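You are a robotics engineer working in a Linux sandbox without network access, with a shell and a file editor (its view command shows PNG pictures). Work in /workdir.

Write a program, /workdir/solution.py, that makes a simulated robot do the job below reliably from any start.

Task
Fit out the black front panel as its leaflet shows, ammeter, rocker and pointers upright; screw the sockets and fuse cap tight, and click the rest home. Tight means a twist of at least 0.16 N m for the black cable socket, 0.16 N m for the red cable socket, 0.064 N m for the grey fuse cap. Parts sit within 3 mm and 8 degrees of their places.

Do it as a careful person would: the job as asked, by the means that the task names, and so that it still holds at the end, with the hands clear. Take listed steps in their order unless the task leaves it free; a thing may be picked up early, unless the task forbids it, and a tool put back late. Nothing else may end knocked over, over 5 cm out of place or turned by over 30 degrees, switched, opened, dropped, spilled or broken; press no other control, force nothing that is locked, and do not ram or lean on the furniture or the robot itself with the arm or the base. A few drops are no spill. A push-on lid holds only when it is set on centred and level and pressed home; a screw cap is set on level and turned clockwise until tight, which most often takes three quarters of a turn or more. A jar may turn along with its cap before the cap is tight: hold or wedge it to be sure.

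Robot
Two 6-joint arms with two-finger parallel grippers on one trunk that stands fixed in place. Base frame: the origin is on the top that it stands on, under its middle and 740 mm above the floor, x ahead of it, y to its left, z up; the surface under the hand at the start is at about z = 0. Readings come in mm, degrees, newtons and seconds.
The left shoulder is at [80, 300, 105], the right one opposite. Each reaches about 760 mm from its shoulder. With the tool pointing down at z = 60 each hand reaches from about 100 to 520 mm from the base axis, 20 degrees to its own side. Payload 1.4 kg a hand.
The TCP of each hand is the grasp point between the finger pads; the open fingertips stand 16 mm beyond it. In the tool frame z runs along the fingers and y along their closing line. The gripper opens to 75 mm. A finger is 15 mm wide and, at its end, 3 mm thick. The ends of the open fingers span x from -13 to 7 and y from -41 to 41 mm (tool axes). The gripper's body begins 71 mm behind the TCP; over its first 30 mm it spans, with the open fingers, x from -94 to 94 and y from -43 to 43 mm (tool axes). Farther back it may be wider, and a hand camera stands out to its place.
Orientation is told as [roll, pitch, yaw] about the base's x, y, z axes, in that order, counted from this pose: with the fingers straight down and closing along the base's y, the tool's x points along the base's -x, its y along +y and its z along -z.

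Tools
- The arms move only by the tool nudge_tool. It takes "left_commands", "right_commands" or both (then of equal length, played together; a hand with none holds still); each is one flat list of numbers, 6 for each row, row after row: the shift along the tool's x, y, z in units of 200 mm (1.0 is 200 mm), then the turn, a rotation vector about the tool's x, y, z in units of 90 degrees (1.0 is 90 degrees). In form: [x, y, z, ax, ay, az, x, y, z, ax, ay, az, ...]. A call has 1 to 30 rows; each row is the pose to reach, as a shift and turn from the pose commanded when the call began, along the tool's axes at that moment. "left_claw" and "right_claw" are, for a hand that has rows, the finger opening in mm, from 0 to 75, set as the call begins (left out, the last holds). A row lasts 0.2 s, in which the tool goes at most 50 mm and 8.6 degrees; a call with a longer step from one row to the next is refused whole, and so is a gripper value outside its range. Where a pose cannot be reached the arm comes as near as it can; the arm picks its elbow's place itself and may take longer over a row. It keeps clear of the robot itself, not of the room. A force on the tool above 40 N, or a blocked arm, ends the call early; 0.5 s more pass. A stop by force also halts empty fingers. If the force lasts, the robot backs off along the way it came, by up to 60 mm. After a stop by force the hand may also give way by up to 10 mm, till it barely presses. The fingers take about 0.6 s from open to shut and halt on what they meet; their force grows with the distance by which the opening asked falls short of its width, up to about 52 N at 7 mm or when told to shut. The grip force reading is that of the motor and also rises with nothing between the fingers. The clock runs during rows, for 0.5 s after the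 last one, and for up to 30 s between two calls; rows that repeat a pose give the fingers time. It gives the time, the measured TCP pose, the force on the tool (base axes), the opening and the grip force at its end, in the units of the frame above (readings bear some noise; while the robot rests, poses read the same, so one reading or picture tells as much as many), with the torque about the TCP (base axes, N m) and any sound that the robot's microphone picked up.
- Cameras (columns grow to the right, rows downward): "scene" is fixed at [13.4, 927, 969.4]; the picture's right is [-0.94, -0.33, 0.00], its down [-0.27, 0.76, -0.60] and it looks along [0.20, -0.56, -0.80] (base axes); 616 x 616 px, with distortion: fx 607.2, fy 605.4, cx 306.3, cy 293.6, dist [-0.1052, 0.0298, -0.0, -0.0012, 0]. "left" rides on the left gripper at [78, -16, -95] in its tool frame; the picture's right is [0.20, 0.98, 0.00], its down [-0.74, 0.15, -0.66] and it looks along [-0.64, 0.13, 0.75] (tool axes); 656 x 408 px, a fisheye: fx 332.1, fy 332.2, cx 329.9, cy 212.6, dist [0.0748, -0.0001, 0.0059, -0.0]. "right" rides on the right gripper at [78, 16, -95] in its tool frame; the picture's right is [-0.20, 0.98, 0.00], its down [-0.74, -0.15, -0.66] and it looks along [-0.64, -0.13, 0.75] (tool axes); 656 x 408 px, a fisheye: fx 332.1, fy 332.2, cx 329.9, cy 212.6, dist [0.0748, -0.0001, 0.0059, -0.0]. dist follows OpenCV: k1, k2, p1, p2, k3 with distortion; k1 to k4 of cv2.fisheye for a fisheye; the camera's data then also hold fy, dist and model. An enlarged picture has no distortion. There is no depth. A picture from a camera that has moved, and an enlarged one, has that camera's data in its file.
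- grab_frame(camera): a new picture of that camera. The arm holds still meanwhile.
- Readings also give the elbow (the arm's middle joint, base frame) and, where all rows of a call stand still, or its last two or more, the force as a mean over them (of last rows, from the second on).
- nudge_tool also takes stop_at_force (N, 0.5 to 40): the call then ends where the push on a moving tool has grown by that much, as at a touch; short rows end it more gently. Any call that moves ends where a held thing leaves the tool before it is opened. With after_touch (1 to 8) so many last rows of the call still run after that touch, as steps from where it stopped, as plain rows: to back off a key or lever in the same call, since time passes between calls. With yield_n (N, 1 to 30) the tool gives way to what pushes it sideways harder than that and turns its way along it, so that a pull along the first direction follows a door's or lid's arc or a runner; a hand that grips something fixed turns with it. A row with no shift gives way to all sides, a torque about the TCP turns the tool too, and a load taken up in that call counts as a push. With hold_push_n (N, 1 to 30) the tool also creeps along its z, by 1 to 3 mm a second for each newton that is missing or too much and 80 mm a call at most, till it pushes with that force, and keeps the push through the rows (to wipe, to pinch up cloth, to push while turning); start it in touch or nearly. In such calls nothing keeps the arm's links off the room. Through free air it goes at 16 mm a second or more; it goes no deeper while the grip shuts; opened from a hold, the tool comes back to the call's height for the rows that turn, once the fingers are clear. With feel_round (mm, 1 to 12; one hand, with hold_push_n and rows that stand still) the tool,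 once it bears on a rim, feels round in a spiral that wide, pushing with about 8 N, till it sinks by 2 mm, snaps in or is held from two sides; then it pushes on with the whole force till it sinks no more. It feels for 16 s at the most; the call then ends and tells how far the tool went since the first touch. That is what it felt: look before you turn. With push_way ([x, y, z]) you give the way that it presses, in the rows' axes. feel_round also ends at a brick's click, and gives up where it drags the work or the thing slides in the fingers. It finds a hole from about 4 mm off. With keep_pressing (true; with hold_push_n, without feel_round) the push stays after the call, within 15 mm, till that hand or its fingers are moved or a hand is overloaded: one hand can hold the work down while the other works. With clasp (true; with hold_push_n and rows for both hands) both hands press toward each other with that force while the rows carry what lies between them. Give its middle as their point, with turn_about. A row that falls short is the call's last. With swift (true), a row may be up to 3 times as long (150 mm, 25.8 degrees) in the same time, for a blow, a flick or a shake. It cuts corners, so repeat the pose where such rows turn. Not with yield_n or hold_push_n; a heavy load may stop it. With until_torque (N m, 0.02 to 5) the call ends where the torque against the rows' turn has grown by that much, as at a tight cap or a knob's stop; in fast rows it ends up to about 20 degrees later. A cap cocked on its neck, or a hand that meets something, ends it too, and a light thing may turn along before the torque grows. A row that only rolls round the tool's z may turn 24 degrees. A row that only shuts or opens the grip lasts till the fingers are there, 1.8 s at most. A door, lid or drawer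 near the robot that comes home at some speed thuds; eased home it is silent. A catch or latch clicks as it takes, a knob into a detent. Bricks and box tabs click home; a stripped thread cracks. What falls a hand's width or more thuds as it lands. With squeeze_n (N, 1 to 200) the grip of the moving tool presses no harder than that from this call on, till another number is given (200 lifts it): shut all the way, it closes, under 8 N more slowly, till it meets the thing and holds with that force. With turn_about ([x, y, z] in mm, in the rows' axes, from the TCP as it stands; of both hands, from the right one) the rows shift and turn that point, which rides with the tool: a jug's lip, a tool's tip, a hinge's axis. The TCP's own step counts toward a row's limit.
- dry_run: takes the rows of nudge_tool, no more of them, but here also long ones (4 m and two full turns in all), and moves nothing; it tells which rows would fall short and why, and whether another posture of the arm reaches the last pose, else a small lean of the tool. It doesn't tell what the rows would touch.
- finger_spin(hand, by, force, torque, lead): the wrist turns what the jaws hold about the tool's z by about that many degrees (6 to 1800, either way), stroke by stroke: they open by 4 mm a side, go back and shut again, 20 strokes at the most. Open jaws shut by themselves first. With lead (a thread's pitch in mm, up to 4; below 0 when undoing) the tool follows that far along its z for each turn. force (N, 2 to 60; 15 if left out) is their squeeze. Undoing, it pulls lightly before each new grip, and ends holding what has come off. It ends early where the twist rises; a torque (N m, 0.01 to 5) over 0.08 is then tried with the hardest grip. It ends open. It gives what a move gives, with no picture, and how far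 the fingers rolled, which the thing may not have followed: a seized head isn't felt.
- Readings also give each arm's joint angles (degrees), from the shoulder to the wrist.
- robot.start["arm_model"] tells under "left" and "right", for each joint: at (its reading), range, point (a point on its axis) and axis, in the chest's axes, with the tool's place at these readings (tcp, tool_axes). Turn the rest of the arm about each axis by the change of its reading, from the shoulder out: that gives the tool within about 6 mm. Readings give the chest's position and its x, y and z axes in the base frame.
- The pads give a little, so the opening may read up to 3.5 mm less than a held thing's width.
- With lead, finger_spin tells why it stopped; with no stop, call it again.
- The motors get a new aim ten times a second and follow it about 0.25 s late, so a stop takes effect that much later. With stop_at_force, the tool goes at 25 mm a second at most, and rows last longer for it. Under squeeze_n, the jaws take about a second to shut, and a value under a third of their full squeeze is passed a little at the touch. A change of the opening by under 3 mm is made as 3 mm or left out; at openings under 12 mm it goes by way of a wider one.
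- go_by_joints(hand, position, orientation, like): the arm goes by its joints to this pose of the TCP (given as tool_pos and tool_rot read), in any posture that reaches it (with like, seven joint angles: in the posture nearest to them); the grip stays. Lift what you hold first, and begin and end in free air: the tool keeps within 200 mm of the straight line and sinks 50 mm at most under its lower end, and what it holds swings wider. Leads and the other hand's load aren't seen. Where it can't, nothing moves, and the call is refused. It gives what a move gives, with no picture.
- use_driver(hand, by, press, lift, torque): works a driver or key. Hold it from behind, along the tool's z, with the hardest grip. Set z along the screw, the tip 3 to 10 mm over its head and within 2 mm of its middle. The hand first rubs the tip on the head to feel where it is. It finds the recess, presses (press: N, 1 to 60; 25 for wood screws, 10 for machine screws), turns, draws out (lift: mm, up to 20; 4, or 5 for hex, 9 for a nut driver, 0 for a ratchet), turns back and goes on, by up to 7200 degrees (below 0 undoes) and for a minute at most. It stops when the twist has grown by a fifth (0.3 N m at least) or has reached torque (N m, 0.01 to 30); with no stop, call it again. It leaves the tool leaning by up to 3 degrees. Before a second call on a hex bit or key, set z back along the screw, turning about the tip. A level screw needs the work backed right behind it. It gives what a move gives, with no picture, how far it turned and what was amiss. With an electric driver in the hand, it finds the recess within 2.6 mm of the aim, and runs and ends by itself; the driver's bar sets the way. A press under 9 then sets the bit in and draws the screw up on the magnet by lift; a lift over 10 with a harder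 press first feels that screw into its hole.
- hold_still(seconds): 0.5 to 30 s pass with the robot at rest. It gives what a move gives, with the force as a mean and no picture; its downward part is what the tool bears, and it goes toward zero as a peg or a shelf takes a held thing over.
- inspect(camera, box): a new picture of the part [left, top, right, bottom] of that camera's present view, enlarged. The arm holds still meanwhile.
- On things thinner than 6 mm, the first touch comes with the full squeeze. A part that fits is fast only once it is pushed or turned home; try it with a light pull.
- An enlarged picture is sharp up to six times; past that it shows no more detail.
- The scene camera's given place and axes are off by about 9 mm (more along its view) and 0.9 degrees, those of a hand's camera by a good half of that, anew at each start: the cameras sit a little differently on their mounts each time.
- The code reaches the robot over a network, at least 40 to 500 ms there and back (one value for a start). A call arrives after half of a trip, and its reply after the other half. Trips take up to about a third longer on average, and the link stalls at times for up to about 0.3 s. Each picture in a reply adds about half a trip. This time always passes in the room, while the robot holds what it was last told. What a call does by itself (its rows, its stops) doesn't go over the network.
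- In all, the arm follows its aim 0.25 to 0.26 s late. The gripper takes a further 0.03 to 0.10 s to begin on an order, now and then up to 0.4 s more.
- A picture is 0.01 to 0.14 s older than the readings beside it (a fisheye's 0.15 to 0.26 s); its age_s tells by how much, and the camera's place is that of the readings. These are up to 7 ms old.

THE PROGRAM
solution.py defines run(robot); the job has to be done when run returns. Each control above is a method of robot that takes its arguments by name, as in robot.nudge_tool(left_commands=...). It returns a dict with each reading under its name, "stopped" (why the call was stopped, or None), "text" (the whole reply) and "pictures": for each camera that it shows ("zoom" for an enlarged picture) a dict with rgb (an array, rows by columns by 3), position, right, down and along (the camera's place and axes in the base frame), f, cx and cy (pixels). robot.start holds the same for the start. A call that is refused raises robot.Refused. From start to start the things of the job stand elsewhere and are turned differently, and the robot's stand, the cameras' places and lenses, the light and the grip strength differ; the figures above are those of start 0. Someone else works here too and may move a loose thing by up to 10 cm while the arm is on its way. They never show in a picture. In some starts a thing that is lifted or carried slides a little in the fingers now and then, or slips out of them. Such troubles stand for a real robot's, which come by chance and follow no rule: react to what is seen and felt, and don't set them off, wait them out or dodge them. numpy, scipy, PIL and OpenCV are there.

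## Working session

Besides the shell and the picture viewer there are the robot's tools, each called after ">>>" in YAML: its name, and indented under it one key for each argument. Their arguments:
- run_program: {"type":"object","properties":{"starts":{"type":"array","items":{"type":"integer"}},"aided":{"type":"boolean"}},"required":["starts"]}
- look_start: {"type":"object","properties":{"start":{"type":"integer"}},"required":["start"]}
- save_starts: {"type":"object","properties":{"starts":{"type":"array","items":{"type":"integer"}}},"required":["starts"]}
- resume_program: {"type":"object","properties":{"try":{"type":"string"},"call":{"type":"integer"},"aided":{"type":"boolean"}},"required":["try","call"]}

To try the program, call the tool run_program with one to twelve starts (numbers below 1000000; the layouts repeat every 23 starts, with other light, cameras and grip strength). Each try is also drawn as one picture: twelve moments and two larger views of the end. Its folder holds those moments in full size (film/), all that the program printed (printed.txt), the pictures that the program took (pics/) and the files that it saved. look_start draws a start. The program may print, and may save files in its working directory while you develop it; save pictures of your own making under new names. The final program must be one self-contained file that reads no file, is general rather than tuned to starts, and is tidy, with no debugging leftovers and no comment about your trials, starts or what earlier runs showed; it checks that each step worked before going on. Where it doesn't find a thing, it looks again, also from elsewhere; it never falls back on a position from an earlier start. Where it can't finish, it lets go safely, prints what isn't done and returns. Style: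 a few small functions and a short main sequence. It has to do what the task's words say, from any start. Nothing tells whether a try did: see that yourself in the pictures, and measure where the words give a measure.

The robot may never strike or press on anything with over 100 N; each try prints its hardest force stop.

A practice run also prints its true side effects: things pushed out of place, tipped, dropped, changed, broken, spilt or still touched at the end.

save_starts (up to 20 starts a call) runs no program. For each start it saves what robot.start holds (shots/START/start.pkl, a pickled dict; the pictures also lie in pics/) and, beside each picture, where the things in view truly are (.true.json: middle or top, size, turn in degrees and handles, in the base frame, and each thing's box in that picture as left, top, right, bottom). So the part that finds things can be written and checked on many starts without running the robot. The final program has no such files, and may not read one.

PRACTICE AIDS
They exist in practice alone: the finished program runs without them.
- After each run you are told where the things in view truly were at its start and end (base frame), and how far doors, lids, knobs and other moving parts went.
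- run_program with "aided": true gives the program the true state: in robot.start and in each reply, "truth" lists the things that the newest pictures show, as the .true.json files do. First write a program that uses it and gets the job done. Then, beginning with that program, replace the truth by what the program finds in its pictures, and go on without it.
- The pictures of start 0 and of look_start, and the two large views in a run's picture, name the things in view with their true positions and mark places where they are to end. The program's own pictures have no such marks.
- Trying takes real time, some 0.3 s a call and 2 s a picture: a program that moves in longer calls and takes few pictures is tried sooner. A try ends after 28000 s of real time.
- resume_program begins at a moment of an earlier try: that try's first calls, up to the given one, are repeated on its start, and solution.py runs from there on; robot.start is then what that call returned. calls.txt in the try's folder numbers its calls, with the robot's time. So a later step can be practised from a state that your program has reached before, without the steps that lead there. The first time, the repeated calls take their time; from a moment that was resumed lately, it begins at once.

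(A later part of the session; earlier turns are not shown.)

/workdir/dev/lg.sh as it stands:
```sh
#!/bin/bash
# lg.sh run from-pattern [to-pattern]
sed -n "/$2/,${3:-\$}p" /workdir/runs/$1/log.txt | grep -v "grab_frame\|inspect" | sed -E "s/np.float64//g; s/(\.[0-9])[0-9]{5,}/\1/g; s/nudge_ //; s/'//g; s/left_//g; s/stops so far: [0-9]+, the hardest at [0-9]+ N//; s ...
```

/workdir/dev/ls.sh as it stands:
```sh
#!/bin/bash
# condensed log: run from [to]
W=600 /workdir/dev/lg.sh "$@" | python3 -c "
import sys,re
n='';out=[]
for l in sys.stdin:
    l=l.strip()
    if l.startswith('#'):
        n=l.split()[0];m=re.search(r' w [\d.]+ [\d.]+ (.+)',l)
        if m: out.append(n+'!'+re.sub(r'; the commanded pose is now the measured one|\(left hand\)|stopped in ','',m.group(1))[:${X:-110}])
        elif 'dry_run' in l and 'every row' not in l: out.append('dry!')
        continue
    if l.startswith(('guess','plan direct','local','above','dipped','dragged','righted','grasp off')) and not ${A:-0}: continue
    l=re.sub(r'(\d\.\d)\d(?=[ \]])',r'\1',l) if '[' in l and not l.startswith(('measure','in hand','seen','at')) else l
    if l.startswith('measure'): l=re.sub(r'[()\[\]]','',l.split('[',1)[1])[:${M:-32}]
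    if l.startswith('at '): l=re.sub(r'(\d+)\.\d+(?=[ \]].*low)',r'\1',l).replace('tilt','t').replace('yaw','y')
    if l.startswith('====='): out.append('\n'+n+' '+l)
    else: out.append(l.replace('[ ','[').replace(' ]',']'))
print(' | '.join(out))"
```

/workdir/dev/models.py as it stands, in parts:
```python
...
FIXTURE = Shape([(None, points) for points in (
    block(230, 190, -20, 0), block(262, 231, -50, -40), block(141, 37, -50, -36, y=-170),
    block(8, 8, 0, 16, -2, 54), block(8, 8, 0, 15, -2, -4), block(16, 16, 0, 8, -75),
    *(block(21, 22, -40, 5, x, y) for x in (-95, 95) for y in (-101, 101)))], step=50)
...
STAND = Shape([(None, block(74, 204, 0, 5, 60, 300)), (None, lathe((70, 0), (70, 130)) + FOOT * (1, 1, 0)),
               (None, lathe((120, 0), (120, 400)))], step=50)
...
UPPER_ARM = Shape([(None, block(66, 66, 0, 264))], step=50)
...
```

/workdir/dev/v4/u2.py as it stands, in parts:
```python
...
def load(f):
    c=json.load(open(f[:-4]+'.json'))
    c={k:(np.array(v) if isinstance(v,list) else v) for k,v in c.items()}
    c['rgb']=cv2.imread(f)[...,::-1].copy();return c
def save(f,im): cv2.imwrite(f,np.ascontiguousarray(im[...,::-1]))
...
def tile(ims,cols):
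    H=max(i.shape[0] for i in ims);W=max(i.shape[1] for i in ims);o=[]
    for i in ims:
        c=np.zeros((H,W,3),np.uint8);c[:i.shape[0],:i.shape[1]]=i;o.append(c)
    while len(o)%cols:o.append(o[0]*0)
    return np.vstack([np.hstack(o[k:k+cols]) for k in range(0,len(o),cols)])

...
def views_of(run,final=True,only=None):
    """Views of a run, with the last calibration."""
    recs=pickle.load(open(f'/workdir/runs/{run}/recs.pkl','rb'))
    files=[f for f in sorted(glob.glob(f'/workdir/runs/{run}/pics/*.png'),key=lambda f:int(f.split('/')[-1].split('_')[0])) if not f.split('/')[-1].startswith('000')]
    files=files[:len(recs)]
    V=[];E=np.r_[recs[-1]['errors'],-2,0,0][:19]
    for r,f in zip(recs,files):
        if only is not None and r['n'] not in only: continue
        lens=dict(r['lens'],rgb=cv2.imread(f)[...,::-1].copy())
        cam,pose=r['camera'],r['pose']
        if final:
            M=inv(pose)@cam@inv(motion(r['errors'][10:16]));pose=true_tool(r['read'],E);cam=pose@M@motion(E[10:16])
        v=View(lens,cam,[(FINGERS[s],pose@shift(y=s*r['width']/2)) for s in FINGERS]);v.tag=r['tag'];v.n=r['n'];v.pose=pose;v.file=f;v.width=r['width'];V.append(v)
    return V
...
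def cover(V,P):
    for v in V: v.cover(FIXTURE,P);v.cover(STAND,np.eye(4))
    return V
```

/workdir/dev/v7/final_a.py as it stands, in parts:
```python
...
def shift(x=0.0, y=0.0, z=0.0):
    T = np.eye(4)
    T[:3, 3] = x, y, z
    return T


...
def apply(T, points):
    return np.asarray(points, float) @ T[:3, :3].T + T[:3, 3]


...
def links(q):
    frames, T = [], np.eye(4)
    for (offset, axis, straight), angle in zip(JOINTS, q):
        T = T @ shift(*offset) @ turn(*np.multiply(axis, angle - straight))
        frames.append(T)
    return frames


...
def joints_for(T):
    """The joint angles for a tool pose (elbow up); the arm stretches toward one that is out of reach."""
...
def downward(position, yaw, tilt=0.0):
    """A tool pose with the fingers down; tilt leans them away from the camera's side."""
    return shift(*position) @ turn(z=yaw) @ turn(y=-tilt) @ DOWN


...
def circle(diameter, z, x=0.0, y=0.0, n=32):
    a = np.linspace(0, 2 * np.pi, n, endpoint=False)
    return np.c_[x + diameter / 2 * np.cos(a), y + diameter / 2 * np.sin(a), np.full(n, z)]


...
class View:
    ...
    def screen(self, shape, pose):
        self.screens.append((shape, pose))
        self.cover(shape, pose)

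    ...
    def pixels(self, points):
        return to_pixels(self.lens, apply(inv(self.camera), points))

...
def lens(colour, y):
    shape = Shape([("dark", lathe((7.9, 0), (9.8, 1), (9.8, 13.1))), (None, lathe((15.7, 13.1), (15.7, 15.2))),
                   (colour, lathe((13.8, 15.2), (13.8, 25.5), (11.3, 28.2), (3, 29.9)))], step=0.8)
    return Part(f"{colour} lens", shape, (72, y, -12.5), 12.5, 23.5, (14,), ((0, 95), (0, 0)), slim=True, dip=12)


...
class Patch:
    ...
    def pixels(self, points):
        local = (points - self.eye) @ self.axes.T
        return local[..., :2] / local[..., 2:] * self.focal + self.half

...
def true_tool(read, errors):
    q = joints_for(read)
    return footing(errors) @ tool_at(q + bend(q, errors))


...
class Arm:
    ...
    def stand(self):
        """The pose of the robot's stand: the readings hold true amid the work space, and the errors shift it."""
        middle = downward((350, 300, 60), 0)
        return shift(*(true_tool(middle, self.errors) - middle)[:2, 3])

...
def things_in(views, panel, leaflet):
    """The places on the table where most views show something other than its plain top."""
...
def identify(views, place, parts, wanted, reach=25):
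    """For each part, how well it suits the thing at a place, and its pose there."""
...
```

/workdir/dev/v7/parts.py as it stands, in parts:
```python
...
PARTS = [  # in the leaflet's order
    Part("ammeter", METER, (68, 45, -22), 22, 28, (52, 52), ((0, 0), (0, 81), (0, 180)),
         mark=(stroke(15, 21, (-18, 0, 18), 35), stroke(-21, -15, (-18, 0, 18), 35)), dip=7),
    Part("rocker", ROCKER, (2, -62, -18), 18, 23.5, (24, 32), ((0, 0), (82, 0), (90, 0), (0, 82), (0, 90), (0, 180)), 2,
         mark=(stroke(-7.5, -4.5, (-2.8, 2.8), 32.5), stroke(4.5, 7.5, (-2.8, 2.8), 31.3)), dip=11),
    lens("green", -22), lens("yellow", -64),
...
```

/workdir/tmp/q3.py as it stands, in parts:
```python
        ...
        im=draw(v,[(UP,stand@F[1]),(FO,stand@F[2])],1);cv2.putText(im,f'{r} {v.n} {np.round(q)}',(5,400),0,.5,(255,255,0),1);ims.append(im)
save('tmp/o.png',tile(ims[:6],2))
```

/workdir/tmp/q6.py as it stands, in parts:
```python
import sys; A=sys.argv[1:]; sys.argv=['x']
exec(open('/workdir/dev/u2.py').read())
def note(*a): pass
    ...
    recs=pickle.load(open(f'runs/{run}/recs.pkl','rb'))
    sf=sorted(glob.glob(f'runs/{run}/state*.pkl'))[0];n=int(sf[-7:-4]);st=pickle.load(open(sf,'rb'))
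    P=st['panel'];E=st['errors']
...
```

>>> run_program:
  starts: [235,240,231,241,242,243,244,245,246,247,249,250]
  aided: true

```text
start 235: the program ran to its end; ended at 1397 s after 645 calls; force stops 0; side effects: none; picture: runs/031_start235/film.png
truly, at the start (base frame, mm): panel fuse middle [220.0, 99.0, 19.0], turned -127.0 degrees; ammeter middle [411.0, 520.0, 18.0], turned -119.0 degrees; mains rocker middle [412.0, 22.0, 12.0], turned 61.0 degrees; green lamp lens middle [384.0, 215.0, 8.0], turned -121.0 degrees; yellow lamp lens middle [256.0, 199.0, 8.0], turned 88.0 degrees; black cable socket middle [150.0, 494.0, 17.0], turned 100.0 degrees; red cable socket middle [215.0, 257.0, 17.0], turned -114.0 degrees; grey fuse cap middle [269.0, 556.0, 10.0], turned 68.0 degrees; red pointer knob middle [218.0, 344.0, 11.0], turned -173.0 degrees; blue pointer knob middle [416.0, 114.0, 11.0], turned 34.0 degrees; red guard knob middle [270.0, -335.0, 9.0], turned 180.0 degrees; red scrap tray middle [350.0, -440.0, 15.0], turned -90.0 degrees; clear roller guard middle [265.0, -215.0, 6.0], turned -90.0 degrees; panel leaflet middle [620.0, 352.0, 133.0], turned -90.0 degrees; drive leaflet middle [629.0, -225.0, 133.0], turned -90.0 degrees; yellow roller knob middle [390.0, -55.0, 9.0], turned 180.0 degrees
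truly, at the end (base frame, mm): ammeter middle [443.0, 395.0, 46.0], turned -90.0 degrees; mains rocker middle [377.0, 288.0, 49.0], turned -90.0 degrees; green lamp lens middle [447.0, 328.0, 53.0], turned -41.0 degrees; yellow lamp lens middle [447.0, 286.0, 53.0], turned 153.0 degrees; black cable socket middle [300.0, 410.0, 51.0], turned -71.0 degrees; red cable socket middle [300.0, 290.0, 51.0], turned -80.0 degrees; grey fuse cap middle [300.0, 350.0, 68.0], turned 178.0 degrees; red pointer knob middle [373.0, 404.0, 63.0], turned -91.0 degrees; blue pointer knob middle [373.0, 346.0, 63.0], turned -89.0 degrees; red guard knob middle [270.0, -335.0, 9.0], turned 180.0 degrees; red scrap tray middle [350.0, -440.0, 15.0], turned -90.0 degrees; clear roller guard middle [265.0, -215.0, 6.0], turned -90.0 degrees; drive leaflet middle [629.0, -225.0, 133.0], turned -90.0 degrees; yellow roller knob middle [390.0, -55.0, 9.0], turned 180.0 degrees; worn drive roller middle [460.0, -55.0, 6.0], turned -90.0 degrees; new drive roller middle [300.0, -55.0, 6.0], turned -65.0 degrees
Setback with the yellow lens: it is not where it was
Setback with the red knob: it did not go in
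Setback with the red knob: it did not go in

start 240: the program ran to its end; ended at 1532 s after 819 calls; force stops 0; side effects: none; picture: runs/031_start240/film.png
truly, at the start (base frame, mm): panel fuse middle [235.0, 288.0, 19.0], turned 71.0 degrees; ammeter middle [437.0, 456.0, 18.0], turned 142.0 degrees; mains rocker middle [465.0, 89.0, 12.0], turned 31.0 degrees; green lamp lens middle [588.0, 80.0, 8.0], turned -167.0 degrees; yellow lamp lens middle [373.0, 173.0, 8.0], turned -27.0 degrees; black cable socket middle [357.0, 490.0, 17.0], turned -139.0 degrees; red cable socket middle [91.0, 86.0, 17.0], turned -171.0 degrees; grey fuse cap middle [146.0, 440.0, 10.0], turned 58.0 degrees; red pointer knob middle [159.0, 510.0, 11.0], turned 25.0 degrees; clear roller guard middle [265.0, -265.0, 6.0], turned -90.0 degrees; red guard knob middle [270.0, -385.0, 9.0], turned 180.0 degrees; panel leaflet middle [619.0, 348.0, 133.0], turned -89.0 degrees; yellow roller knob middle [390.0, -105.0, 9.0], turned 180.0 degrees; drive leaflet middle [629.0, -275.0, 133.0], turned -90.0 degrees; red scrap tray middle [350.0, -490.0, 15.0], turned -90.0 degrees; worn drive roller middle [460.0, -105.0, 6.0], turned -90.0 degrees
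truly, at the end (base frame, mm): panel fuse middle [235.0, 288.0, 19.0], turned 71.0 degrees; ammeter middle [443.0, 345.0, 46.0], turned -90.0 degrees; mains rocker middle [377.0, 238.0, 49.0], turned -90.0 degrees; green lamp lens middle [447.0, 278.0, 53.0], turned -132.0 degrees; yellow lamp lens middle [447.0, 236.0, 53.0], turned -6.0 degrees; black cable socket middle [300.0, 360.0, 51.0], turned -51.0 degrees; red cable socket middle [300.0, 240.0, 51.0], turned -151.0 degrees; grey fuse cap middle [300.0, 300.0, 68.0], turned -145.0 degrees; red pointer knob middle [373.0, 354.0, 63.0], turned -90.0 degrees; blue pointer knob middle [373.0, 296.0, 63.0], turned -89.0 degrees; clear roller guard middle [265.0, -265.0, 6.0], turned -90.0 degrees; red guard knob middle [270.0, -385.0, 9.0], turned 180.0 degrees; yellow roller knob middle [390.0, -105.0, 9.0], turned 180.0 degrees; drive leaflet middle [629.0, -275.0, 133.0], turned -90.0 degrees; red scrap tray middle [350.0, -490.0, 15.0], turned -90.0 degrees; worn drive roller middle [460.0, -105.0, 6.0], turned -90.0 degrees
Setback with the yellow lens: the hand is held up
Setback with the fuse: it is not to be found
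Setback with the fuse cap: it did not go in
Setback with the fuse cap: it did not go in
Setback with the fuse cap: it did not go in
Setback with the blue knob: it did not go in
Setback with the blue knob: it did not go in
Setback with the blue knob: it did not go in
Setback with the blue knob: it did not go in

start 231: the program ran to its end; ended at 1705 s after 964 calls; force stops 0; side effects: none; picture: runs/031_start231/film.png
truly, at the start (base frame, mm): panel fuse middle [132.0, 107.0, 19.0], turned -100.0 degrees; ammeter middle [375.0, 546.0, 18.0], turned 172.0 degrees; mains rocker middle [397.0, 155.0, 12.0], turned 123.0 degrees; green lamp lens middle [128.0, 370.0, 8.0], turned 124.0 degrees; yellow lamp lens middle [240.0, 89.0, 8.0], turned -149.0 degrees; black cable socket middle [129.0, 505.0, 17.0], turned 13.0 degrees; grey fuse cap middle [102.0, 656.0, 10.0], turned 63.0 degrees; red pointer knob middle [346.0, 629.0, 11.0], turned -118.0 degrees; red scrap tray middle [250.0, -390.0, 15.0], turned -90.0 degrees; red guard knob middle [170.0, -285.0, 9.0], turned 180.0 degrees; clear roller guard middle [165.0, -165.0, 6.0], turned -90.0 degrees; panel leaflet middle [525.0, 500.0, 133.0], turned -90.0 degrees; drive leaflet middle [529.0, -175.0, 133.0], turned -90.0 degrees; yellow roller knob middle [290.0, -5.0, 9.0], turned 180.0 degrees; worn drive roller middle [360.0, -5.0, 6.0], turned -90.0 degrees; new drive roller middle [200.0, -5.0, 6.0], turned -65.0 degrees
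truly, at the end (base frame, mm): ammeter middle [343.0, 445.0, 46.0], turned -90.0 degrees; mains rocker middle [277.0, 338.0, 49.0], turned -90.0 degrees; green lamp lens middle [347.0, 378.0, 53.0], turned 112.0 degrees; yellow lamp lens middle [347.0, 336.0, 53.0], turned -117.0 degrees; black cable socket middle [200.0, 460.0, 51.0], turned -50.0 degrees; red cable socket middle [200.0, 340.0, 51.0], turned -105.0 degrees; grey fuse cap middle [200.0, 400.0, 68.0], turned -43.0 degrees; red pointer knob middle [273.0, 454.0, 63.0], turned -90.0 degrees; blue pointer knob middle [273.0, 396.0, 63.0], turned -91.0 degrees; red scrap tray middle [250.0, -390.0, 15.0], turned -90.0 degrees; red guard knob middle [170.0, -285.0, 9.0], turned 180.0 degrees; clear roller guard middle [165.0, -165.0, 6.0], turned -90.0 degrees; drive leaflet middle [529.0, -175.0, 133.0], turned -90.0 degrees; panel leaflet middle [525.0, 500.0, 133.0], turned -90.0 degrees; yellow roller knob middle [290.0, -5.0, 9.0], turned 180.0 degrees; worn drive roller middle [360.0, -5.0, 6.0], turned -90.0 degrees
Setback with the rocker: it is not where it was
Setback with the rocker: it is not fast
Setback with the green lens: stopped in row 10 (left hand): the held thing left the tool; the commanded pose is now the measured one
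Setback with the green lens: it is not where it was
Setback with the green lens: it is not where it was
Setback with the green lens: it is not where it was
Setback with the green lens: it is not where it was
Setback with the red knob: it did not go in

start 241: the program ran to its end; ended at 1067 s after 588 calls; force stops 0; side effects: none; picture: runs/031_start241/film.png
truly, at the start (base frame, mm): panel fuse middle [460.0, 171.0, 19.0], turned -82.0 degrees; ammeter middle [406.0, 647.0, 18.0], turned -41.0 degrees; mains rocker middle [521.0, 185.0, 17.0], turned -88.0 degrees; green lamp lens middle [336.0, 251.0, 8.0], turned 156.0 degrees; yellow lamp lens middle [385.0, 322.0, 8.0], turned -18.0 degrees; black cable socket middle [147.0, 468.0, 17.0], turned -29.0 degrees; red cable socket middle [256.0, 271.0, 17.0], turned 0.0 degrees; grey fuse cap middle [498.0, 662.0, 10.0], turned -161.0 degrees; red pointer knob middle [225.0, 361.0, 11.0], turned 110.0 degrees; blue pointer knob middle [486.0, 229.0, 11.0], turned -79.0 degrees; red scrap tray middle [350.0, -340.0, 15.0], turned -90.0 degrees; red guard knob middle [270.0, -235.0, 9.0], turned 180.0 degrees; clear roller guard middle [265.0, -115.0, 6.0], turned -90.0 degrees; yellow roller knob middle [390.0, 45.0, 9.0], turned 180.0 degrees; panel leaflet middle [629.0, 465.0, 133.0], turned -90.0 degrees; worn drive roller middle [460.0, 45.0, 6.0], turned -90.0 degrees
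truly, at the end (base frame, mm): ammeter middle [443.0, 495.0, 46.0], turned -90.0 degrees; mains rocker middle [377.0, 388.0, 49.0], turned -90.0 degrees; green lamp lens middle [447.0, 428.0, 53.0], turned 45.0 degrees; yellow lamp lens middle [447.0, 386.0, 53.0], turned -30.0 degrees; black cable socket middle [300.0, 510.0, 51.0], turned 175.0 degrees; red cable socket middle [300.0, 390.0, 51.0], turned 15.0 degrees; grey fuse cap middle [300.0, 450.0, 68.0], turned 71.0 degrees; red pointer knob middle [373.0, 504.0, 63.0], turned -90.0 degrees; blue pointer knob middle [373.0, 446.0, 63.0], turned -89.0 degrees; red scrap tray middle [350.0, -340.0, 15.0], turned -90.0 degrees; red guard knob middle [270.0, -235.0, 9.0], turned 180.0 degrees; clear roller guard middle [265.0, -115.0, 6.0], turned -90.0 degrees; drive leaflet middle [629.0, -125.0, 133.0], turned -90.0 degrees; yellow roller knob middle [390.0, 45.0, 9.0], turned 180.0 degrees; worn drive roller middle [460.0, 45.0, 6.0], turned -90.0 degrees; panel leaflet middle [629.0, 465.0, 133.0], turned -90.0 degrees

start 242: the program ran to its end; ended at 1232 s after 619 calls; force stops 0; side effects: none; picture: runs/031_start242/film.png
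truly, at the start (base frame, mm): panel fuse middle [487.0, 524.0, 19.0], turned 47.0 degrees; ammeter middle [455.0, 608.0, 18.0], turned -50.0 degrees; mains rocker middle [508.0, 102.0, 12.0], turned -163.0 degrees; green lamp lens middle [226.0, 260.0, 8.0], turned 166.0 degrees; yellow lamp lens middle [290.0, 119.0, 8.0], turned -161.0 degrees; black cable socket middle [194.0, 343.0, 17.0], turned -135.0 degrees; red cable socket middle [491.0, 166.0, 17.0], turned 121.0 degrees; grey fuse cap middle [249.0, 660.0, 10.0], turned -123.0 degrees; red pointer knob middle [372.0, 611.0, 11.0], turned 29.0 degrees; blue pointer knob middle [132.0, 184.0, 11.0], turned -106.0 degrees; red scrap tray middle [350.0, -390.0, 15.0], turned -90.0 degrees; red guard knob middle [270.0, -285.0, 9.0], turned 180.0 degrees; clear roller guard middle [265.0, -165.0, 6.0], turned -90.0 degrees; drive leaflet middle [629.0, -175.0, 133.0], turned -90.0 degrees; yellow roller knob middle [390.0, -5.0, 9.0], turned 180.0 degrees; worn drive roller middle [460.0, -5.0, 6.0], turned -90.0 degrees
truly, at the end (base frame, mm): ammeter middle [443.0, 445.0, 46.0], turned -90.0 degrees; mains rocker middle [377.0, 338.0, 49.0], turned -90.0 degrees; green lamp lens middle [447.0, 378.0, 53.0], turned -123.0 degrees; yellow lamp lens middle [447.0, 336.0, 53.0], turned 90.0 degrees; black cable socket middle [300.0, 460.0, 51.0], turned 147.0 degrees; red cable socket middle [300.0, 340.0, 51.0], turned -175.0 degrees; grey fuse cap middle [300.0, 400.0, 68.0], turned 35.0 degrees; red pointer knob middle [373.0, 454.0, 63.0], turned -90.0 degrees; blue pointer knob middle [373.0, 396.0, 63.0], turned -93.0 degrees; red scrap tray middle [350.0, -390.0, 15.0], turned -90.0 degrees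; red guard knob middle [270.0, -285.0, 9.0], turned 180.0 degrees; clear roller guard middle [265.0, -165.0, 6.0], turned -90.0 degrees; drive leaflet middle [629.0, -175.0, 133.0], turned -90.0 degrees; yellow roller knob middle [390.0, -5.0, 9.0], turned 180.0 degrees; worn drive roller middle [460.0, -5.0, 6.0], turned -90.0 degrees; new drive roller middle [300.0, -5.0, 6.0], turned -65.0 degrees
Setback with the green lens: it did not go in
Setback with the yellow lens: it did not go in

start 243: the program ran to its end; ended at 2004 s after 905 calls; force stops 0; side effects: none; picture: runs/031_start243/film.png
truly, at the start (base frame, mm): panel fuse middle [398.0, 124.0, 19.0], turned -167.0 degrees; ammeter middle [356.0, 640.0, 18.0], turned 57.0 degrees; mains rocker middle [454.0, 259.0, 12.0], turned 143.0 degrees; green lamp lens middle [205.0, 334.0, 8.0], turned 94.0 degrees; yellow lamp lens middle [220.0, 466.0, 8.0], turned 55.0 degrees; black cable socket middle [259.0, 580.0, 17.0], turned -178.0 degrees; red cable socket middle [168.0, 222.0, 17.0], turned 102.0 degrees; grey fuse cap middle [387.0, 551.0, 10.0], turned -118.0 degrees; red pointer knob middle [332.0, 534.0, 11.0], turned 75.0 degrees; blue pointer knob middle [262.0, 193.0, 11.0], turned -135.0 degrees; red scrap tray middle [350.0, -390.0, 15.0], turned -90.0 degrees; red guard knob middle [270.0, -285.0, 9.0], turned 180.0 degrees; clear roller guard middle [265.0, -165.0, 6.0], turned -90.0 degrees; drive leaflet middle [629.0, -175.0, 133.0], turned -90.0 degrees; yellow roller knob middle [390.0, -5.0, 9.0], turned 180.0 degrees; worn drive roller middle [460.0, -5.0, 6.0], turned -90.0 degrees
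truly, at the end (base frame, mm): ammeter middle [443.0, 445.0, 46.0], turned -90.0 degrees; mains rocker middle [377.0, 338.0, 49.0], turned -90.0 degrees; green lamp lens middle [447.0, 378.0, 53.0], turned -41.0 degrees; yellow lamp lens middle [447.0, 336.0, 53.0], turned -40.0 degrees; black cable socket middle [258.0, 91.0, 17.0], turned 16.0 degrees; red cable socket middle [300.0, 340.0, 51.0], turned -126.0 degrees; grey fuse cap middle [300.0, 400.0, 68.0], turned 137.0 degrees; red pointer knob middle [373.0, 454.0, 63.0], turned -90.0 degrees; blue pointer knob middle [373.0, 396.0, 63.0], turned -90.0 degrees; red scrap tray middle [350.0, -390.0, 15.0], turned -90.0 degrees; red guard knob middle [270.0, -285.0, 9.0], turned 180.0 degrees; clear roller guard middle [265.0, -165.0, 6.0], turned -90.0 degrees; drive leaflet middle [629.0, -175.0, 133.0], turned -90.0 degrees; yellow roller knob middle [390.0, -5.0, 9.0], turned 180.0 degrees; panel leaflet middle [606.0, 420.0, 133.0], turned -88.0 degrees; worn drive roller middle [460.0, -5.0, 6.0], turned -90.0 degrees
Setback with the yellow lens: it did not go in
Setback with the yellow lens: it did not go in
Setback with the yellow lens: it did not go in
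Setback with the yellow lens: it did not go in
Setback with the yellow lens: it did not go in
Setback with the yellow lens: it did not go in
Setback with the yellow lens: it did not go in
Setback with the black socket: stopped in row 4 (left hand): the held thing left the tool; the commanded pose is now the measured one
Setback with the black socket: stopped in row 4 (left hand): the held thing left the tool; the commanded pose is now the measured one
Setback with the black socket: there is no room to take it
Setback with the black socket: there is no room to take it
Setback with the black socket: there is no room to take it
Setback with the black socket: there is no room to take it
Setback with the black socket: there is no room to take it
Setback with the black socket: there is no room to take it
Setback with the black socket: there is no room to take it
Setback with the black socket: there is no room to take it
Setback with the black socket: there is no room to take it
Setback with the black socket: there is no room to take it
Setback with the black socket: there is no room to take it
Setback with the black socket: there is no room to take it
Setback with the black socket: there is no room to take it
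Setback with the red knob: it did not go in

start 244: the program ran to its end; ended at 1306 s after 657 calls; force stops 0; side effects: none; picture: runs/031_start244/film.png
truly, at the start (base frame, mm): panel fuse middle [500.0, 111.0, 19.0], turned -81.0 degrees; ammeter middle [391.0, 567.0, 18.0], turned -123.0 degrees; mains rocker middle [423.0, 145.0, 12.0], turned 165.0 degrees; green lamp lens middle [252.0, 268.0, 8.0], turned 20.0 degrees; yellow lamp lens middle [472.0, 531.0, 8.0], turned -43.0 degrees; black cable socket middle [466.0, 671.0, 17.0], turned -76.0 degrees; red cable socket middle [217.0, 122.0, 17.0], turned -160.0 degrees; grey fuse cap middle [199.0, 428.0, 10.0], turned -160.0 degrees; red pointer knob middle [196.0, 487.0, 11.0], turned -41.0 degrees; blue pointer knob middle [324.0, 127.0, 11.0], turned -27.0 degrees; red scrap tray middle [350.0, -390.0, 15.0], turned -90.0 degrees; red guard knob middle [270.0, -285.0, 9.0], turned 180.0 degrees; clear roller guard middle [265.0, -165.0, 6.0], turned -90.0 degrees; drive leaflet middle [629.0, -175.0, 133.0], turned -90.0 degrees; yellow roller knob middle [390.0, -5.0, 9.0], turned 180.0 degrees; worn drive roller middle [460.0, -5.0, 6.0], turned -90.0 degrees
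truly, at the end (base frame, mm): ammeter middle [443.0, 445.0, 46.0], turned -90.0 degrees; mains rocker middle [377.0, 338.0, 49.0], turned -90.0 degrees; green lamp lens middle [447.0, 378.0, 53.0], turned -6.0 degrees; yellow lamp lens middle [447.0, 336.0, 53.0], turned -31.0 degrees; black cable socket middle [300.0, 460.0, 51.0], turned 72.0 degrees; red cable socket middle [300.0, 340.0, 51.0], turned 12.0 degrees; grey fuse cap middle [300.0, 400.0, 68.0], turned -137.0 degrees; red pointer knob middle [373.0, 454.0, 63.0], turned -89.0 degrees; blue pointer knob middle [373.0, 396.0, 63.0], turned -91.0 degrees; red scrap tray middle [350.0, -390.0, 15.0], turned -90.0 degrees; red guard knob middle [270.0, -285.0, 9.0], turned 180.0 degrees; clear roller guard middle [265.0, -165.0, 6.0], turned -90.0 degrees; drive leaflet middle [629.0, -175.0, 133.0], turned -90.0 degrees; yellow roller knob middle [390.0, -5.0, 9.0], turned 180.0 degrees; worn drive roller middle [460.0, -5.0, 6.0], turned -90.0 degrees; new drive roller middle [300.0, -5.0, 6.0], turned -65.0 degrees
Setback with the green lens: it did not go in
Setback with the green lens: it did not go in
Setback with the green lens: it did not go in

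start 245: the program ran to its end; ended at 1244 s after 728 calls; force stops 0; side effects: none; picture: runs/031_start245/film.png
truly, at the start (base frame, mm): panel fuse middle [410.0, 123.0, 19.0], turned 26.0 degrees; ammeter middle [335.0, 408.0, 18.0], turned -72.0 degrees; mains rocker middle [310.0, -105.0, 12.0], turned -169.0 degrees; green lamp lens middle [381.0, 10.0, 8.0], turned -136.0 degrees; yellow lamp lens middle [194.0, 78.0, 8.0], turned -17.0 degrees; black cable socket middle [269.0, 493.0, 17.0], turned 139.0 degrees; red cable socket middle [447.0, 14.0, 17.0], turned -54.0 degrees; grey fuse cap middle [216.0, 548.0, 10.0], turned -100.0 degrees; red pointer knob middle [224.0, 430.0, 11.0], turned 14.0 degrees; blue pointer knob middle [271.0, -39.0, 11.0], turned -102.0 degrees; panel leaflet middle [558.0, 298.0, 133.0], turned -89.0 degrees; drive leaflet middle [579.0, -325.0, 133.0], turned -90.0 degrees; worn drive roller middle [410.0, -155.0, 6.0], turned -90.0 degrees; yellow roller knob middle [340.0, -155.0, 9.0], turned 180.0 degrees; clear roller guard middle [215.0, -315.0, 6.0], turned -90.0 degrees; new drive roller middle [250.0, -155.0, 6.0], turned -65.0 degrees
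truly, at the end (base frame, mm): ammeter middle [393.0, 295.0, 46.0], turned -90.0 degrees; mains rocker middle [327.0, 188.0, 49.0], turned -90.0 degrees; green lamp lens middle [397.0, 228.0, 53.0], turned 73.0 degrees; yellow lamp lens middle [397.0, 186.0, 53.0], turned 72.0 degrees; black cable socket middle [250.0, 310.0, 51.0], turned 179.0 degrees; red cable socket middle [250.0, 190.0, 51.0], turned 53.0 degrees; grey fuse cap middle [250.0, 250.0, 68.0], turned 115.0 degrees; red pointer knob middle [323.0, 304.0, 63.0], turned -90.0 degrees; blue pointer knob middle [323.0, 246.0, 63.0], turned -87.0 degrees; drive leaflet middle [579.0, -325.0, 133.0], turned -90.0 degrees; worn drive roller middle [410.0, -155.0, 6.0], turned -90.0 degrees; yellow roller knob middle [340.0, -155.0, 9.0], turned 180.0 degrees; clear roller guard middle [215.0, -315.0, 6.0], turned -90.0 degrees; new drive roller middle [250.0, -155.0, 6.0], turned -65.0 degrees; red guard knob middle [220.0, -435.0, 9.0], turned 180.0 degrees; panel leaflet middle [558.0, 298.0, 133.0], turned -89.0 degrees
Setback with the fuse cap: it did not go in
Setback with the blue knob: it did not go in
Setback with the blue knob: it did not go in
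Setback with the blue knob: it did not go in
Setback with the blue knob: it did not go in

start 246: the program ran to its end; ended at 1463 s after 797 calls; force stops 0; side effects: none; picture: runs/031_start246/film.png
truly, at the start (base frame, mm): panel fuse middle [279.0, 148.0, 19.0], turned -39.0 degrees; ammeter middle [361.0, 625.0, 18.0], turned -19.0 degrees; mains rocker middle [368.0, 228.0, 17.0], turned -139.0 degrees; green lamp lens middle [173.0, 227.0, 8.0], turned 108.0 degrees; yellow lamp lens middle [159.0, 412.0, 8.0], turned 29.0 degrees; black cable socket middle [377.0, 707.0, 17.0], turned 147.0 degrees; red cable socket middle [429.0, 262.0, 17.0], turned 164.0 degrees; grey fuse cap middle [433.0, 590.0, 10.0], turned -149.0 degrees; red pointer knob middle [139.0, 620.0, 11.0], turned 153.0 degrees; blue pointer knob middle [202.0, 281.0, 11.0], turned 158.0 degrees; red scrap tray middle [300.0, -340.0, 15.0], turned -90.0 degrees; red guard knob middle [220.0, -235.0, 9.0], turned 180.0 degrees; drive leaflet middle [579.0, -125.0, 133.0], turned -90.0 degrees; clear roller guard middle [215.0, -115.0, 6.0], turned -90.0 degrees; worn drive roller middle [410.0, 45.0, 6.0], turned -90.0 degrees; yellow roller knob middle [340.0, 45.0, 9.0], turned 180.0 degrees
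truly, at the end (base frame, mm): ammeter middle [393.0, 495.0, 46.0], turned -90.0 degrees; mains rocker middle [327.0, 388.0, 49.0], turned -91.0 degrees; green lamp lens middle [397.0, 428.0, 53.0], turned 78.0 degrees; yellow lamp lens middle [397.0, 386.0, 53.0], turned -91.0 degrees; black cable socket middle [250.0, 510.0, 51.0], turned 42.0 degrees; red cable socket middle [250.0, 390.0, 51.0], turned -128.0 degrees; grey fuse cap middle [250.0, 450.0, 68.0], turned -126.0 degrees; red pointer knob middle [323.0, 504.0, 63.0], turned -90.0 degrees; blue pointer knob middle [323.0, 446.0, 63.0], turned -91.0 degrees; red scrap tray middle [300.0, -340.0, 15.0], turned -90.0 degrees; red guard knob middle [220.0, -235.0, 9.0], turned 180.0 degrees; drive leaflet middle [579.0, -125.0, 133.0], turned -90.0 degrees; clear roller guard middle [215.0, -115.0, 6.0], turned -90.0 degrees; yellow roller knob middle [340.0, 45.0, 9.0], turned 180.0 degrees; new drive roller middle [250.0, 45.0, 6.0], turned -65.0 degrees; worn drive roller middle [410.0, 45.0, 6.0], turned -90.0 degrees
Setback with the ammeter: it is not where it was
Setback with the green lens: it did not go in
Setback with the green lens: it did not go in
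Setback with the green lens: it did not go in
Setback with the green lens: it did not go in
Setback with the red knob: it did not go in
Setback with the red knob: it did not go in
Setback with the red knob: it did not go in

start 247: the program ran to its end; ended at 1162 s after 581 calls; force stops 0; side effects: none; picture: runs/031_start247/film.png
truly, at the start (base frame, mm): panel fuse middle [209.0, 167.0, 19.0], turned -109.0 degrees; ammeter middle [462.0, 567.0, 18.0], turned 151.0 degrees; mains rocker middle [444.0, 270.0, 17.0], turned -91.0 degrees; green lamp lens middle [522.0, 114.0, 8.0], turned -80.0 degrees; yellow lamp lens middle [345.0, 123.0, 8.0], turned 175.0 degrees; black cable socket middle [209.0, 527.0, 17.0], turned 141.0 degrees; red cable socket middle [215.0, 418.0, 17.0], turned 10.0 degrees; grey fuse cap middle [329.0, 544.0, 10.0], turned -43.0 degrees; red pointer knob middle [367.0, 672.0, 11.0], turned 98.0 degrees; blue pointer knob middle [128.0, 380.0, 11.0], turned -142.0 degrees; red scrap tray middle [350.0, -390.0, 15.0], turned -90.0 degrees; red guard knob middle [270.0, -285.0, 9.0], turned 180.0 degrees; clear roller guard middle [265.0, -165.0, 6.0], turned -90.0 degrees; drive leaflet middle [629.0, -175.0, 133.0], turned -90.0 degrees; yellow roller knob middle [390.0, -5.0, 9.0], turned 180.0 degrees; worn drive roller middle [460.0, -5.0, 6.0], turned -90.0 degrees
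truly, at the end (base frame, mm): ammeter middle [443.0, 445.0, 46.0], turned -90.0 degrees; mains rocker middle [377.0, 338.0, 49.0], turned -91.0 degrees; green lamp lens middle [447.0, 378.0, 53.0], turned 111.0 degrees; yellow lamp lens middle [447.0, 336.0, 53.0], turned -90.0 degrees; black cable socket middle [300.0, 460.0, 51.0], turned 94.0 degrees; red cable socket middle [300.0, 340.0, 51.0], turned -91.0 degrees; grey fuse cap middle [300.0, 400.0, 68.0], turned 105.0 degrees; red pointer knob middle [373.0, 454.0, 63.0], turned -91.0 degrees; blue pointer knob middle [373.0, 396.0, 63.0], turned -91.0 degrees; red scrap tray middle [350.0, -390.0, 15.0], turned -90.0 degrees; red guard knob middle [270.0, -285.0, 9.0], turned 180.0 degrees; clear roller guard middle [265.0, -165.0, 6.0], turned -90.0 degrees; drive leaflet middle [629.0, -175.0, 133.0], turned -90.0 degrees; yellow roller knob middle [390.0, -5.0, 9.0], turned 180.0 degrees; worn drive roller middle [460.0, -5.0, 6.0], turned -90.0 degrees; new drive roller middle [300.0, -5.0, 6.0], turned -65.0 degrees

start 249: the program ran to its end; ended at 1388 s after 647 calls; force stops 0; side effects: none; picture: runs/031_start249/film.png
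truly, at the start (base frame, mm): panel fuse middle [478.0, 211.0, 19.0], turned -51.0 degrees; ammeter middle [383.0, 631.0, 18.0], turned -96.0 degrees; mains rocker middle [373.0, 142.0, 12.0], turned 64.0 degrees; green lamp lens middle [444.0, 155.0, 8.0], turned 115.0 degrees; yellow lamp lens middle [485.0, 566.0, 8.0], turned 70.0 degrees; black cable socket middle [150.0, 333.0, 17.0], turned -102.0 degrees; red cable socket middle [174.0, 435.0, 17.0], turned 42.0 degrees; grey fuse cap middle [218.0, 576.0, 10.0], turned -144.0 degrees; red pointer knob middle [277.0, 656.0, 11.0], turned -79.0 degrees; blue pointer knob middle [187.0, 273.0, 11.0], turned 89.0 degrees; red scrap tray middle [350.0, -390.0, 15.0], turned -90.0 degrees; red guard knob middle [270.0, -285.0, 9.0], turned 180.0 degrees; clear roller guard middle [265.0, -165.0, 6.0], turned -90.0 degrees; drive leaflet middle [629.0, -175.0, 133.0], turned -90.0 degrees; yellow roller knob middle [390.0, -5.0, 9.0], turned 180.0 degrees; worn drive roller middle [460.0, -5.0, 6.0], turned -90.0 degrees
truly, at the end (base frame, mm): ammeter middle [443.0, 445.0, 46.0], turned -90.0 degrees; mains rocker middle [377.0, 338.0, 49.0], turned -90.0 degrees; green lamp lens middle [447.0, 378.0, 53.0], turned -157.0 degrees; yellow lamp lens middle [447.0, 336.0, 53.0], turned -87.0 degrees; black cable socket middle [300.0, 460.0, 51.0], turned 56.0 degrees; red cable socket middle [300.0, 340.0, 51.0], turned -10.0 degrees; grey fuse cap middle [300.0, 400.0, 68.0], turned -167.0 degrees; red pointer knob middle [373.0, 454.0, 63.0], turned -88.0 degrees; blue pointer knob middle [373.0, 396.0, 63.0], turned -89.0 degrees; red scrap tray middle [350.0, -390.0, 15.0], turned -90.0 degrees; red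 guard knob middle [270.0, -285.0, 9.0], turned 180.0 degrees; clear roller guard middle [265.0, -165.0, 6.0], turned -90.0 degrees; drive leaflet middle [629.0, -175.0, 133.0], turned -90.0 degrees; yellow roller knob middle [390.0, -5.0, 9.0], turned 180.0 degrees; worn drive roller middle [460.0, -5.0, 6.0], turned -90.0 degrees; new drive roller middle [300.0, -5.0, 6.0], turned -65.0 degrees
Setback with the green lens: it did not go in

start 250: the program ran to its end; ended at 1411 s after 622 calls; force stops 0; side effects: none; picture: runs/031_start250/film.png
truly, at the start (base frame, mm): panel fuse middle [233.0, 577.0, 19.0], turned 125.0 degrees; ammeter middle [449.0, 603.0, 18.0], turned -72.0 degrees; mains rocker middle [523.0, 108.0, 12.0], turned -154.0 degrees; green lamp lens middle [322.0, 126.0, 8.0], turned 134.0 degrees; yellow lamp lens middle [348.0, 266.0, 8.0], turned 23.0 degrees; black cable socket middle [262.0, 220.0, 17.0], turned 168.0 degrees; grey fuse cap middle [325.0, 658.0, 10.0], turned -174.0 degrees; red pointer knob middle [295.0, 607.0, 11.0], turned 171.0 degrees; blue pointer knob middle [172.0, 433.0, 11.0], turned -173.0 degrees; red scrap tray middle [350.0, -390.0, 15.0], turned -90.0 degrees; red guard knob middle [270.0, -285.0, 9.0], turned 180.0 degrees; clear roller guard middle [265.0, -165.0, 6.0], turned -90.0 degrees; panel leaflet middle [609.0, 374.0, 133.0], turned -91.0 degrees; drive leaflet middle [629.0, -175.0, 133.0], turned -90.0 degrees; yellow roller knob middle [390.0, -5.0, 9.0], turned 180.0 degrees; worn drive roller middle [460.0, -5.0, 6.0], turned -90.0 degrees
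truly, at the end (base frame, mm): ammeter middle [443.0, 445.0, 46.0], turned -90.0 degrees; mains rocker middle [377.0, 338.0, 49.0], turned -89.0 degrees; green lamp lens middle [447.0, 378.0, 53.0], turned -48.0 degrees; yellow lamp lens middle [447.0, 336.0, 53.0], turned -54.0 degrees; black cable socket middle [300.0, 460.0, 51.0], turned -136.0 degrees; red cable socket middle [300.0, 340.0, 51.0], turned -114.0 degrees; grey fuse cap middle [300.0, 400.0, 68.0], turned 129.0 degrees; red pointer knob middle [373.0, 454.0, 63.0], turned -89.0 degrees; blue pointer knob middle [373.0, 396.0, 63.0], turned -89.0 degrees; red scrap tray middle [350.0, -390.0, 15.0], turned -90.0 degrees; red guard knob middle [270.0, -285.0, 9.0], turned 180.0 degrees; clear roller guard middle [265.0, -165.0, 6.0], turned -90.0 degrees; drive leaflet middle [629.0, -175.0, 133.0], turned -90.0 degrees; yellow roller knob middle [390.0, -5.0, 9.0], turned 180.0 degrees; panel leaflet middle [609.0, 374.0, 133.0], turned -91.0 degrees; worn drive roller middle [460.0, -5.0, 6.0], turned -90.0 degrees
Setback with the green lens: it did not go in
```

```bash
cd /workdir; A=1 M=70 dev/ls.sh 031_start240 "===== fuse$" "/===== fuse cap/" | cut -c1-2500; echo; grep "guess fuse " runs/031_start240/log.txt | head -3; echo; M=40 dev/ls.sh 031_start243 "===== black socket" "/===== red socket/" | cut -c1-2600
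```

```text
 ===== fuse | fuse 0.12 fuse cap 0.05 fuse 0.04 | guess fuse 0.1 [412.0 115.6 19.] 1.0 0.0 |  | leaflet [150. 48. -50. 0. 0. -0.] | guess red knob 0.6 [156.1 514.5 10.6] 1.0 113.39 | guess blue knob 0.6 [211.2 176.7 10.6] 1.0 -174.13 | guess fuse cap 0.3 [142.1 444.1 9.7] 1.0 0.0 | guess fuse 0.2 [416.2 114.0 5.] 0.0 0.0 | fuse 0.2 fuse 0.08 | guess fuse 0.2 [511.2 537.6 5.] 0.0 90.0 | fuse 0.19 fuse 0.05 fuse cap 0.04 | guess fuse 0.2 [337.0 187.5 5.] 0.0 0.0 | fuse 0.28 fuse 0.11 | guess fuse 0.2 [366.2 187.8 5.] 0.0 0.0 | leaflet [153. 48. -50. 0. 0. 1.] | guess red knob 0.6 [155.4 515.1 10.6] 1.0 114.43 | guess blue knob 0.6 [211.6 177.1 10.6] 1.0 -173.35 | guess fuse cap 0.3 [142.0 442.8 9.7] 1.0 0.0 | guess fuse 0.2 [510.3 535.8 5.] 0.0 90.0 | fuse 0.18 fuse 0.08 fuse cap 0.05 | guess fuse 0.2 [295.0 141.6 5.] 0.0 -105.0 |  | guess fuse 0.2 [383.3 187. 5.] 0.0 0.0 | fuse 0.27 fuse 0.15 | guess fuse 0.2 [332.4 187.8 5.] 0.0 0.0 | leaflet [153. 48. -50. 0. 0. 1.] | guess red knob 0.5 [156.0 514.3 10.6] 1.0 114.81 | guess blue knob 0.5 [211.3 177.0 10.6] 1.0 -172.7 | guess fuse cap 0.3 [142.2 443.6 9.7] 1.0 0.0 | guess fuse 0.3 [409.9 114.3 5.] 0.0 0.0 | fuse 0.19 fuse 0.07 | guess fuse 0.2 [509.9 535.0 5.] 0.0 90.0 | fuse 0.19 fuse 0.13 fuse cap 0.06 | guess fuse 0.2 [555.4 135.1 5.] 0.0 0.0 | fuse 0.18 fuse 0.16 fuse cap 0.07 | guess fuse 0.2 [332.4 114.7 5.] 0.0 0.0 | MISHAP it is not to be found | FAILED fuse 1 | 
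#529 ===== fuse cap

[  149] guess fuse cap 0.32 [142.09 444.17   9.7 ] 1.0 0.0
[  149] guess fuse 0.2 [538.37 134.77  19.  ] 1.0 0.0
[  242] guess fuse cap 0.32 [141.22 444.36   9.7 ] 1.0 0.0


 ===== black socket | black socket 0.61 black socket 0.25 red  | at [-115 182 -33] low -0.17 t 1.0 y 0.7 0.5 | plan 3.5 2.6 lean 0.0 tilt 0.9 pad [0. 0. 24.] open 47.3 direct | shows 1.0 | confirm [-1.4 1.1 0.2] [0.5 0.0 1.8] 0.6 0.44 | #471!row 4 : the held thing left the tool | MISHAP stopped in row 4 (left hand): the held thing left the tool; the commanded pose is now the measured one | black socket 0.09 black socket 0.09 blac | leaflet [141. 18. -50. 0. 0. 2.] | black socket 0.47 fuse cap 0.12 black so | at [-98 146 -32] low -0.39 t -0.08 y 120.67 0.43 | plan 35.2 2.4 lean -95.0 tilt -0.4 pad [0. 0. 24.] open 50.3 detour | shows 1.0 | confirm [0.2 -0.3 -0.1] [0.3 0.1 0.0] 0.4 0.45 | in hand [-1.87 -1.34 -0.54 -0.48 0.83 -0.16] 0.5 lean -95.83 pad [1.97 1.13 25.37] | down off [-0.1 0.7 -0.3 -0.2 0.2 0.1] at [273.6 101.2 18.1] -0.09 | black socket 0.47 black socket 0.19 blac | at [-86 -299 -31] low 0.11 t -0.08 y 15.92 0.45 | plan 24.9 7.7 lean -50.0 tilt 44.8 pad [0. 0. 24.] open 50.3 detour | shows 1.0 | confirm [3.6 4.0 0.5] [-0.5 -0.5 -0.1] 0.4 0.49 | in hand [-0.44 -1.7 0.61 -0.58 -2.34 -0.03] 0.6 lean -47.66 pad [1.91 1.47 22.85] | down off [1.0 -0.5 0.3 0.0 0.4 0.2] at [168.6 100.7 16.4] 1.0 | black socket 0.58 black socket 0.22 blac | at [-183 -298 -33] low -0.07 t 1.0 y -4.91 0.52 | plan 3.4 2.5 lean 0.0 tilt 0.8 pad [0. 0. 24.] open 47.3 direct | shows 1.0 | confirm [-1.3 -0.4 0.0] [-0.0 -0.1 2.] 0.5 0.46 | #540!row 4 : the held thing left the tool | MISHAP stopped in row 4 (left hand): the held thing left the tool; the commanded pose is now the measured one | black socket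 0.01 fuse 0.01 black socket | leaflet [141. 18. -50. 0. 0. 2.] | black socket 0.67 black socket 0.33 blac | at [-117 -312 -34] low -0.57 t -1.0 y 177.67 0.52 | MISHAP there is no room to take it | black socket 0.59 black socket 0.29 blac | at [-116 -314 -34] low -0.71 t -1.0 y -178.03 0.54 | MISHAP there is no room to take it | black socket 0.61 black socket 0.3 black | at [-117 -314 -34] low -0.76 t -1.0 y 173.76 0.58 | MISHAP there is no room to take it | black socket 0.58 black socket 0.3 black | at [-117 -314 -34] low -0.8 t -1.0 y -175.36 0.52 | MISHAP there is no room to take it | black socket 0.6 black socket 0.3 black  | at [-116 -313 -34] low -0.85 t -1.0 y 173.37 0.56 | MISHAP there is no room to take it | black socket 0.6 black socket 0.31 black | at [-116 -313 -34] low -0.75 t -1.0 y -177.84 0.53 | MISHAP there is no room to take it | black socket 0.6 black socket 0.32 black | at [-116 -313 -34] low -1.01 t -1.0 y -174.9 0.54 | MISHAP there is no room to take it
#605 ===== red socket
```

```bash
cd /workdir; cat > tmp/q7.py <<'E'
import sys; A=sys.argv[1:]; sys.argv=['x']
exec(open('/workdir/dev/u2.py').read())
run=A[0];tgt=np.array(eval(A[1]),float)
recs=pickle.load(open(f'runs/{run}/recs.pkl','rb'))
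sf=sorted(glob.glob(f'runs/{run}/state*.pkl'))[0];n=int(sf[-7:-4]);st=pickle.load(open(sf,'rb'))
P=st['panel'];E=st['errors']
middle=downward((350,300,60),0);stand=shift(*(true_tool(middle,E)-middle)[:2,3]);tgt=apply(stand,tgt)
ns=[r['n'] for r in recs if r['n']<=n][-9:]
V=views_of(run,final=False,only=ns);ims=[]
for v in V:
    rec=[x for x in recs if x['n']==v.n][0]
    v.cover(STAND,stand); v.screen(FIXTURE,P); v.cover(UPPER_ARM,stand@links(joints_for(rec['read']))[1])
    u=v.pixels(tgt[None])[0]
    if 0<u[0]<656 and 0<u[1]<408:
        M=np.array([[4,0,200-4*u[0]],[0,4,200-4*u[1]]])
        im=cv2.warpAffine((v.lens['rgb']*(0.7+0.3*v.clear[...,None])).astype(np.uint8),M,(400,400),flags=cv2.INTER_CUBIC)
        cv2.putText(im,str(v.n),(5,20),0,.6,(255,0,0),2);cv2.circle(im,(200,200),3,(255,0,255));ims.append(im)
th=things_in(V,P,st['leaflet']);print('panel frame',apply(inv(P),tgt));print([p for p in th if norm(p[:2]-tgt[:2])<50])
for s,p,T in identify(V,np.r_[tgt[:2],12],PARTS,None): print(p.name,round(s,2),p.middle(T))
save('tmp/o.png',tile(ims,3))
E
python3 tmp/q7.py 031_start240 "(235,288,19)"
```

```text
panel frame [-141.   -11.1  -31. ]
[array([232., 288.,  12.])]
ammeter 0.1 [268.3  293.19  17.3 ]
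rocker 0.11 [252.34 287.78  16.52]
rocker 0.18 [254.24 287.38  11.71]
yellow lens 0.14 [245.54 290.78   7.84]
black socket 0.17 [252.33 283.82  16.3 ]
red socket 0.1 [253.87 287.46  16.3 ]
fuse 0.19 [230.92 294.54  19.  ]
fuse cap 0.24 [245.1 285.2   9.7]
red knob 0.19 [251.22 283.95  10.6 ]
```

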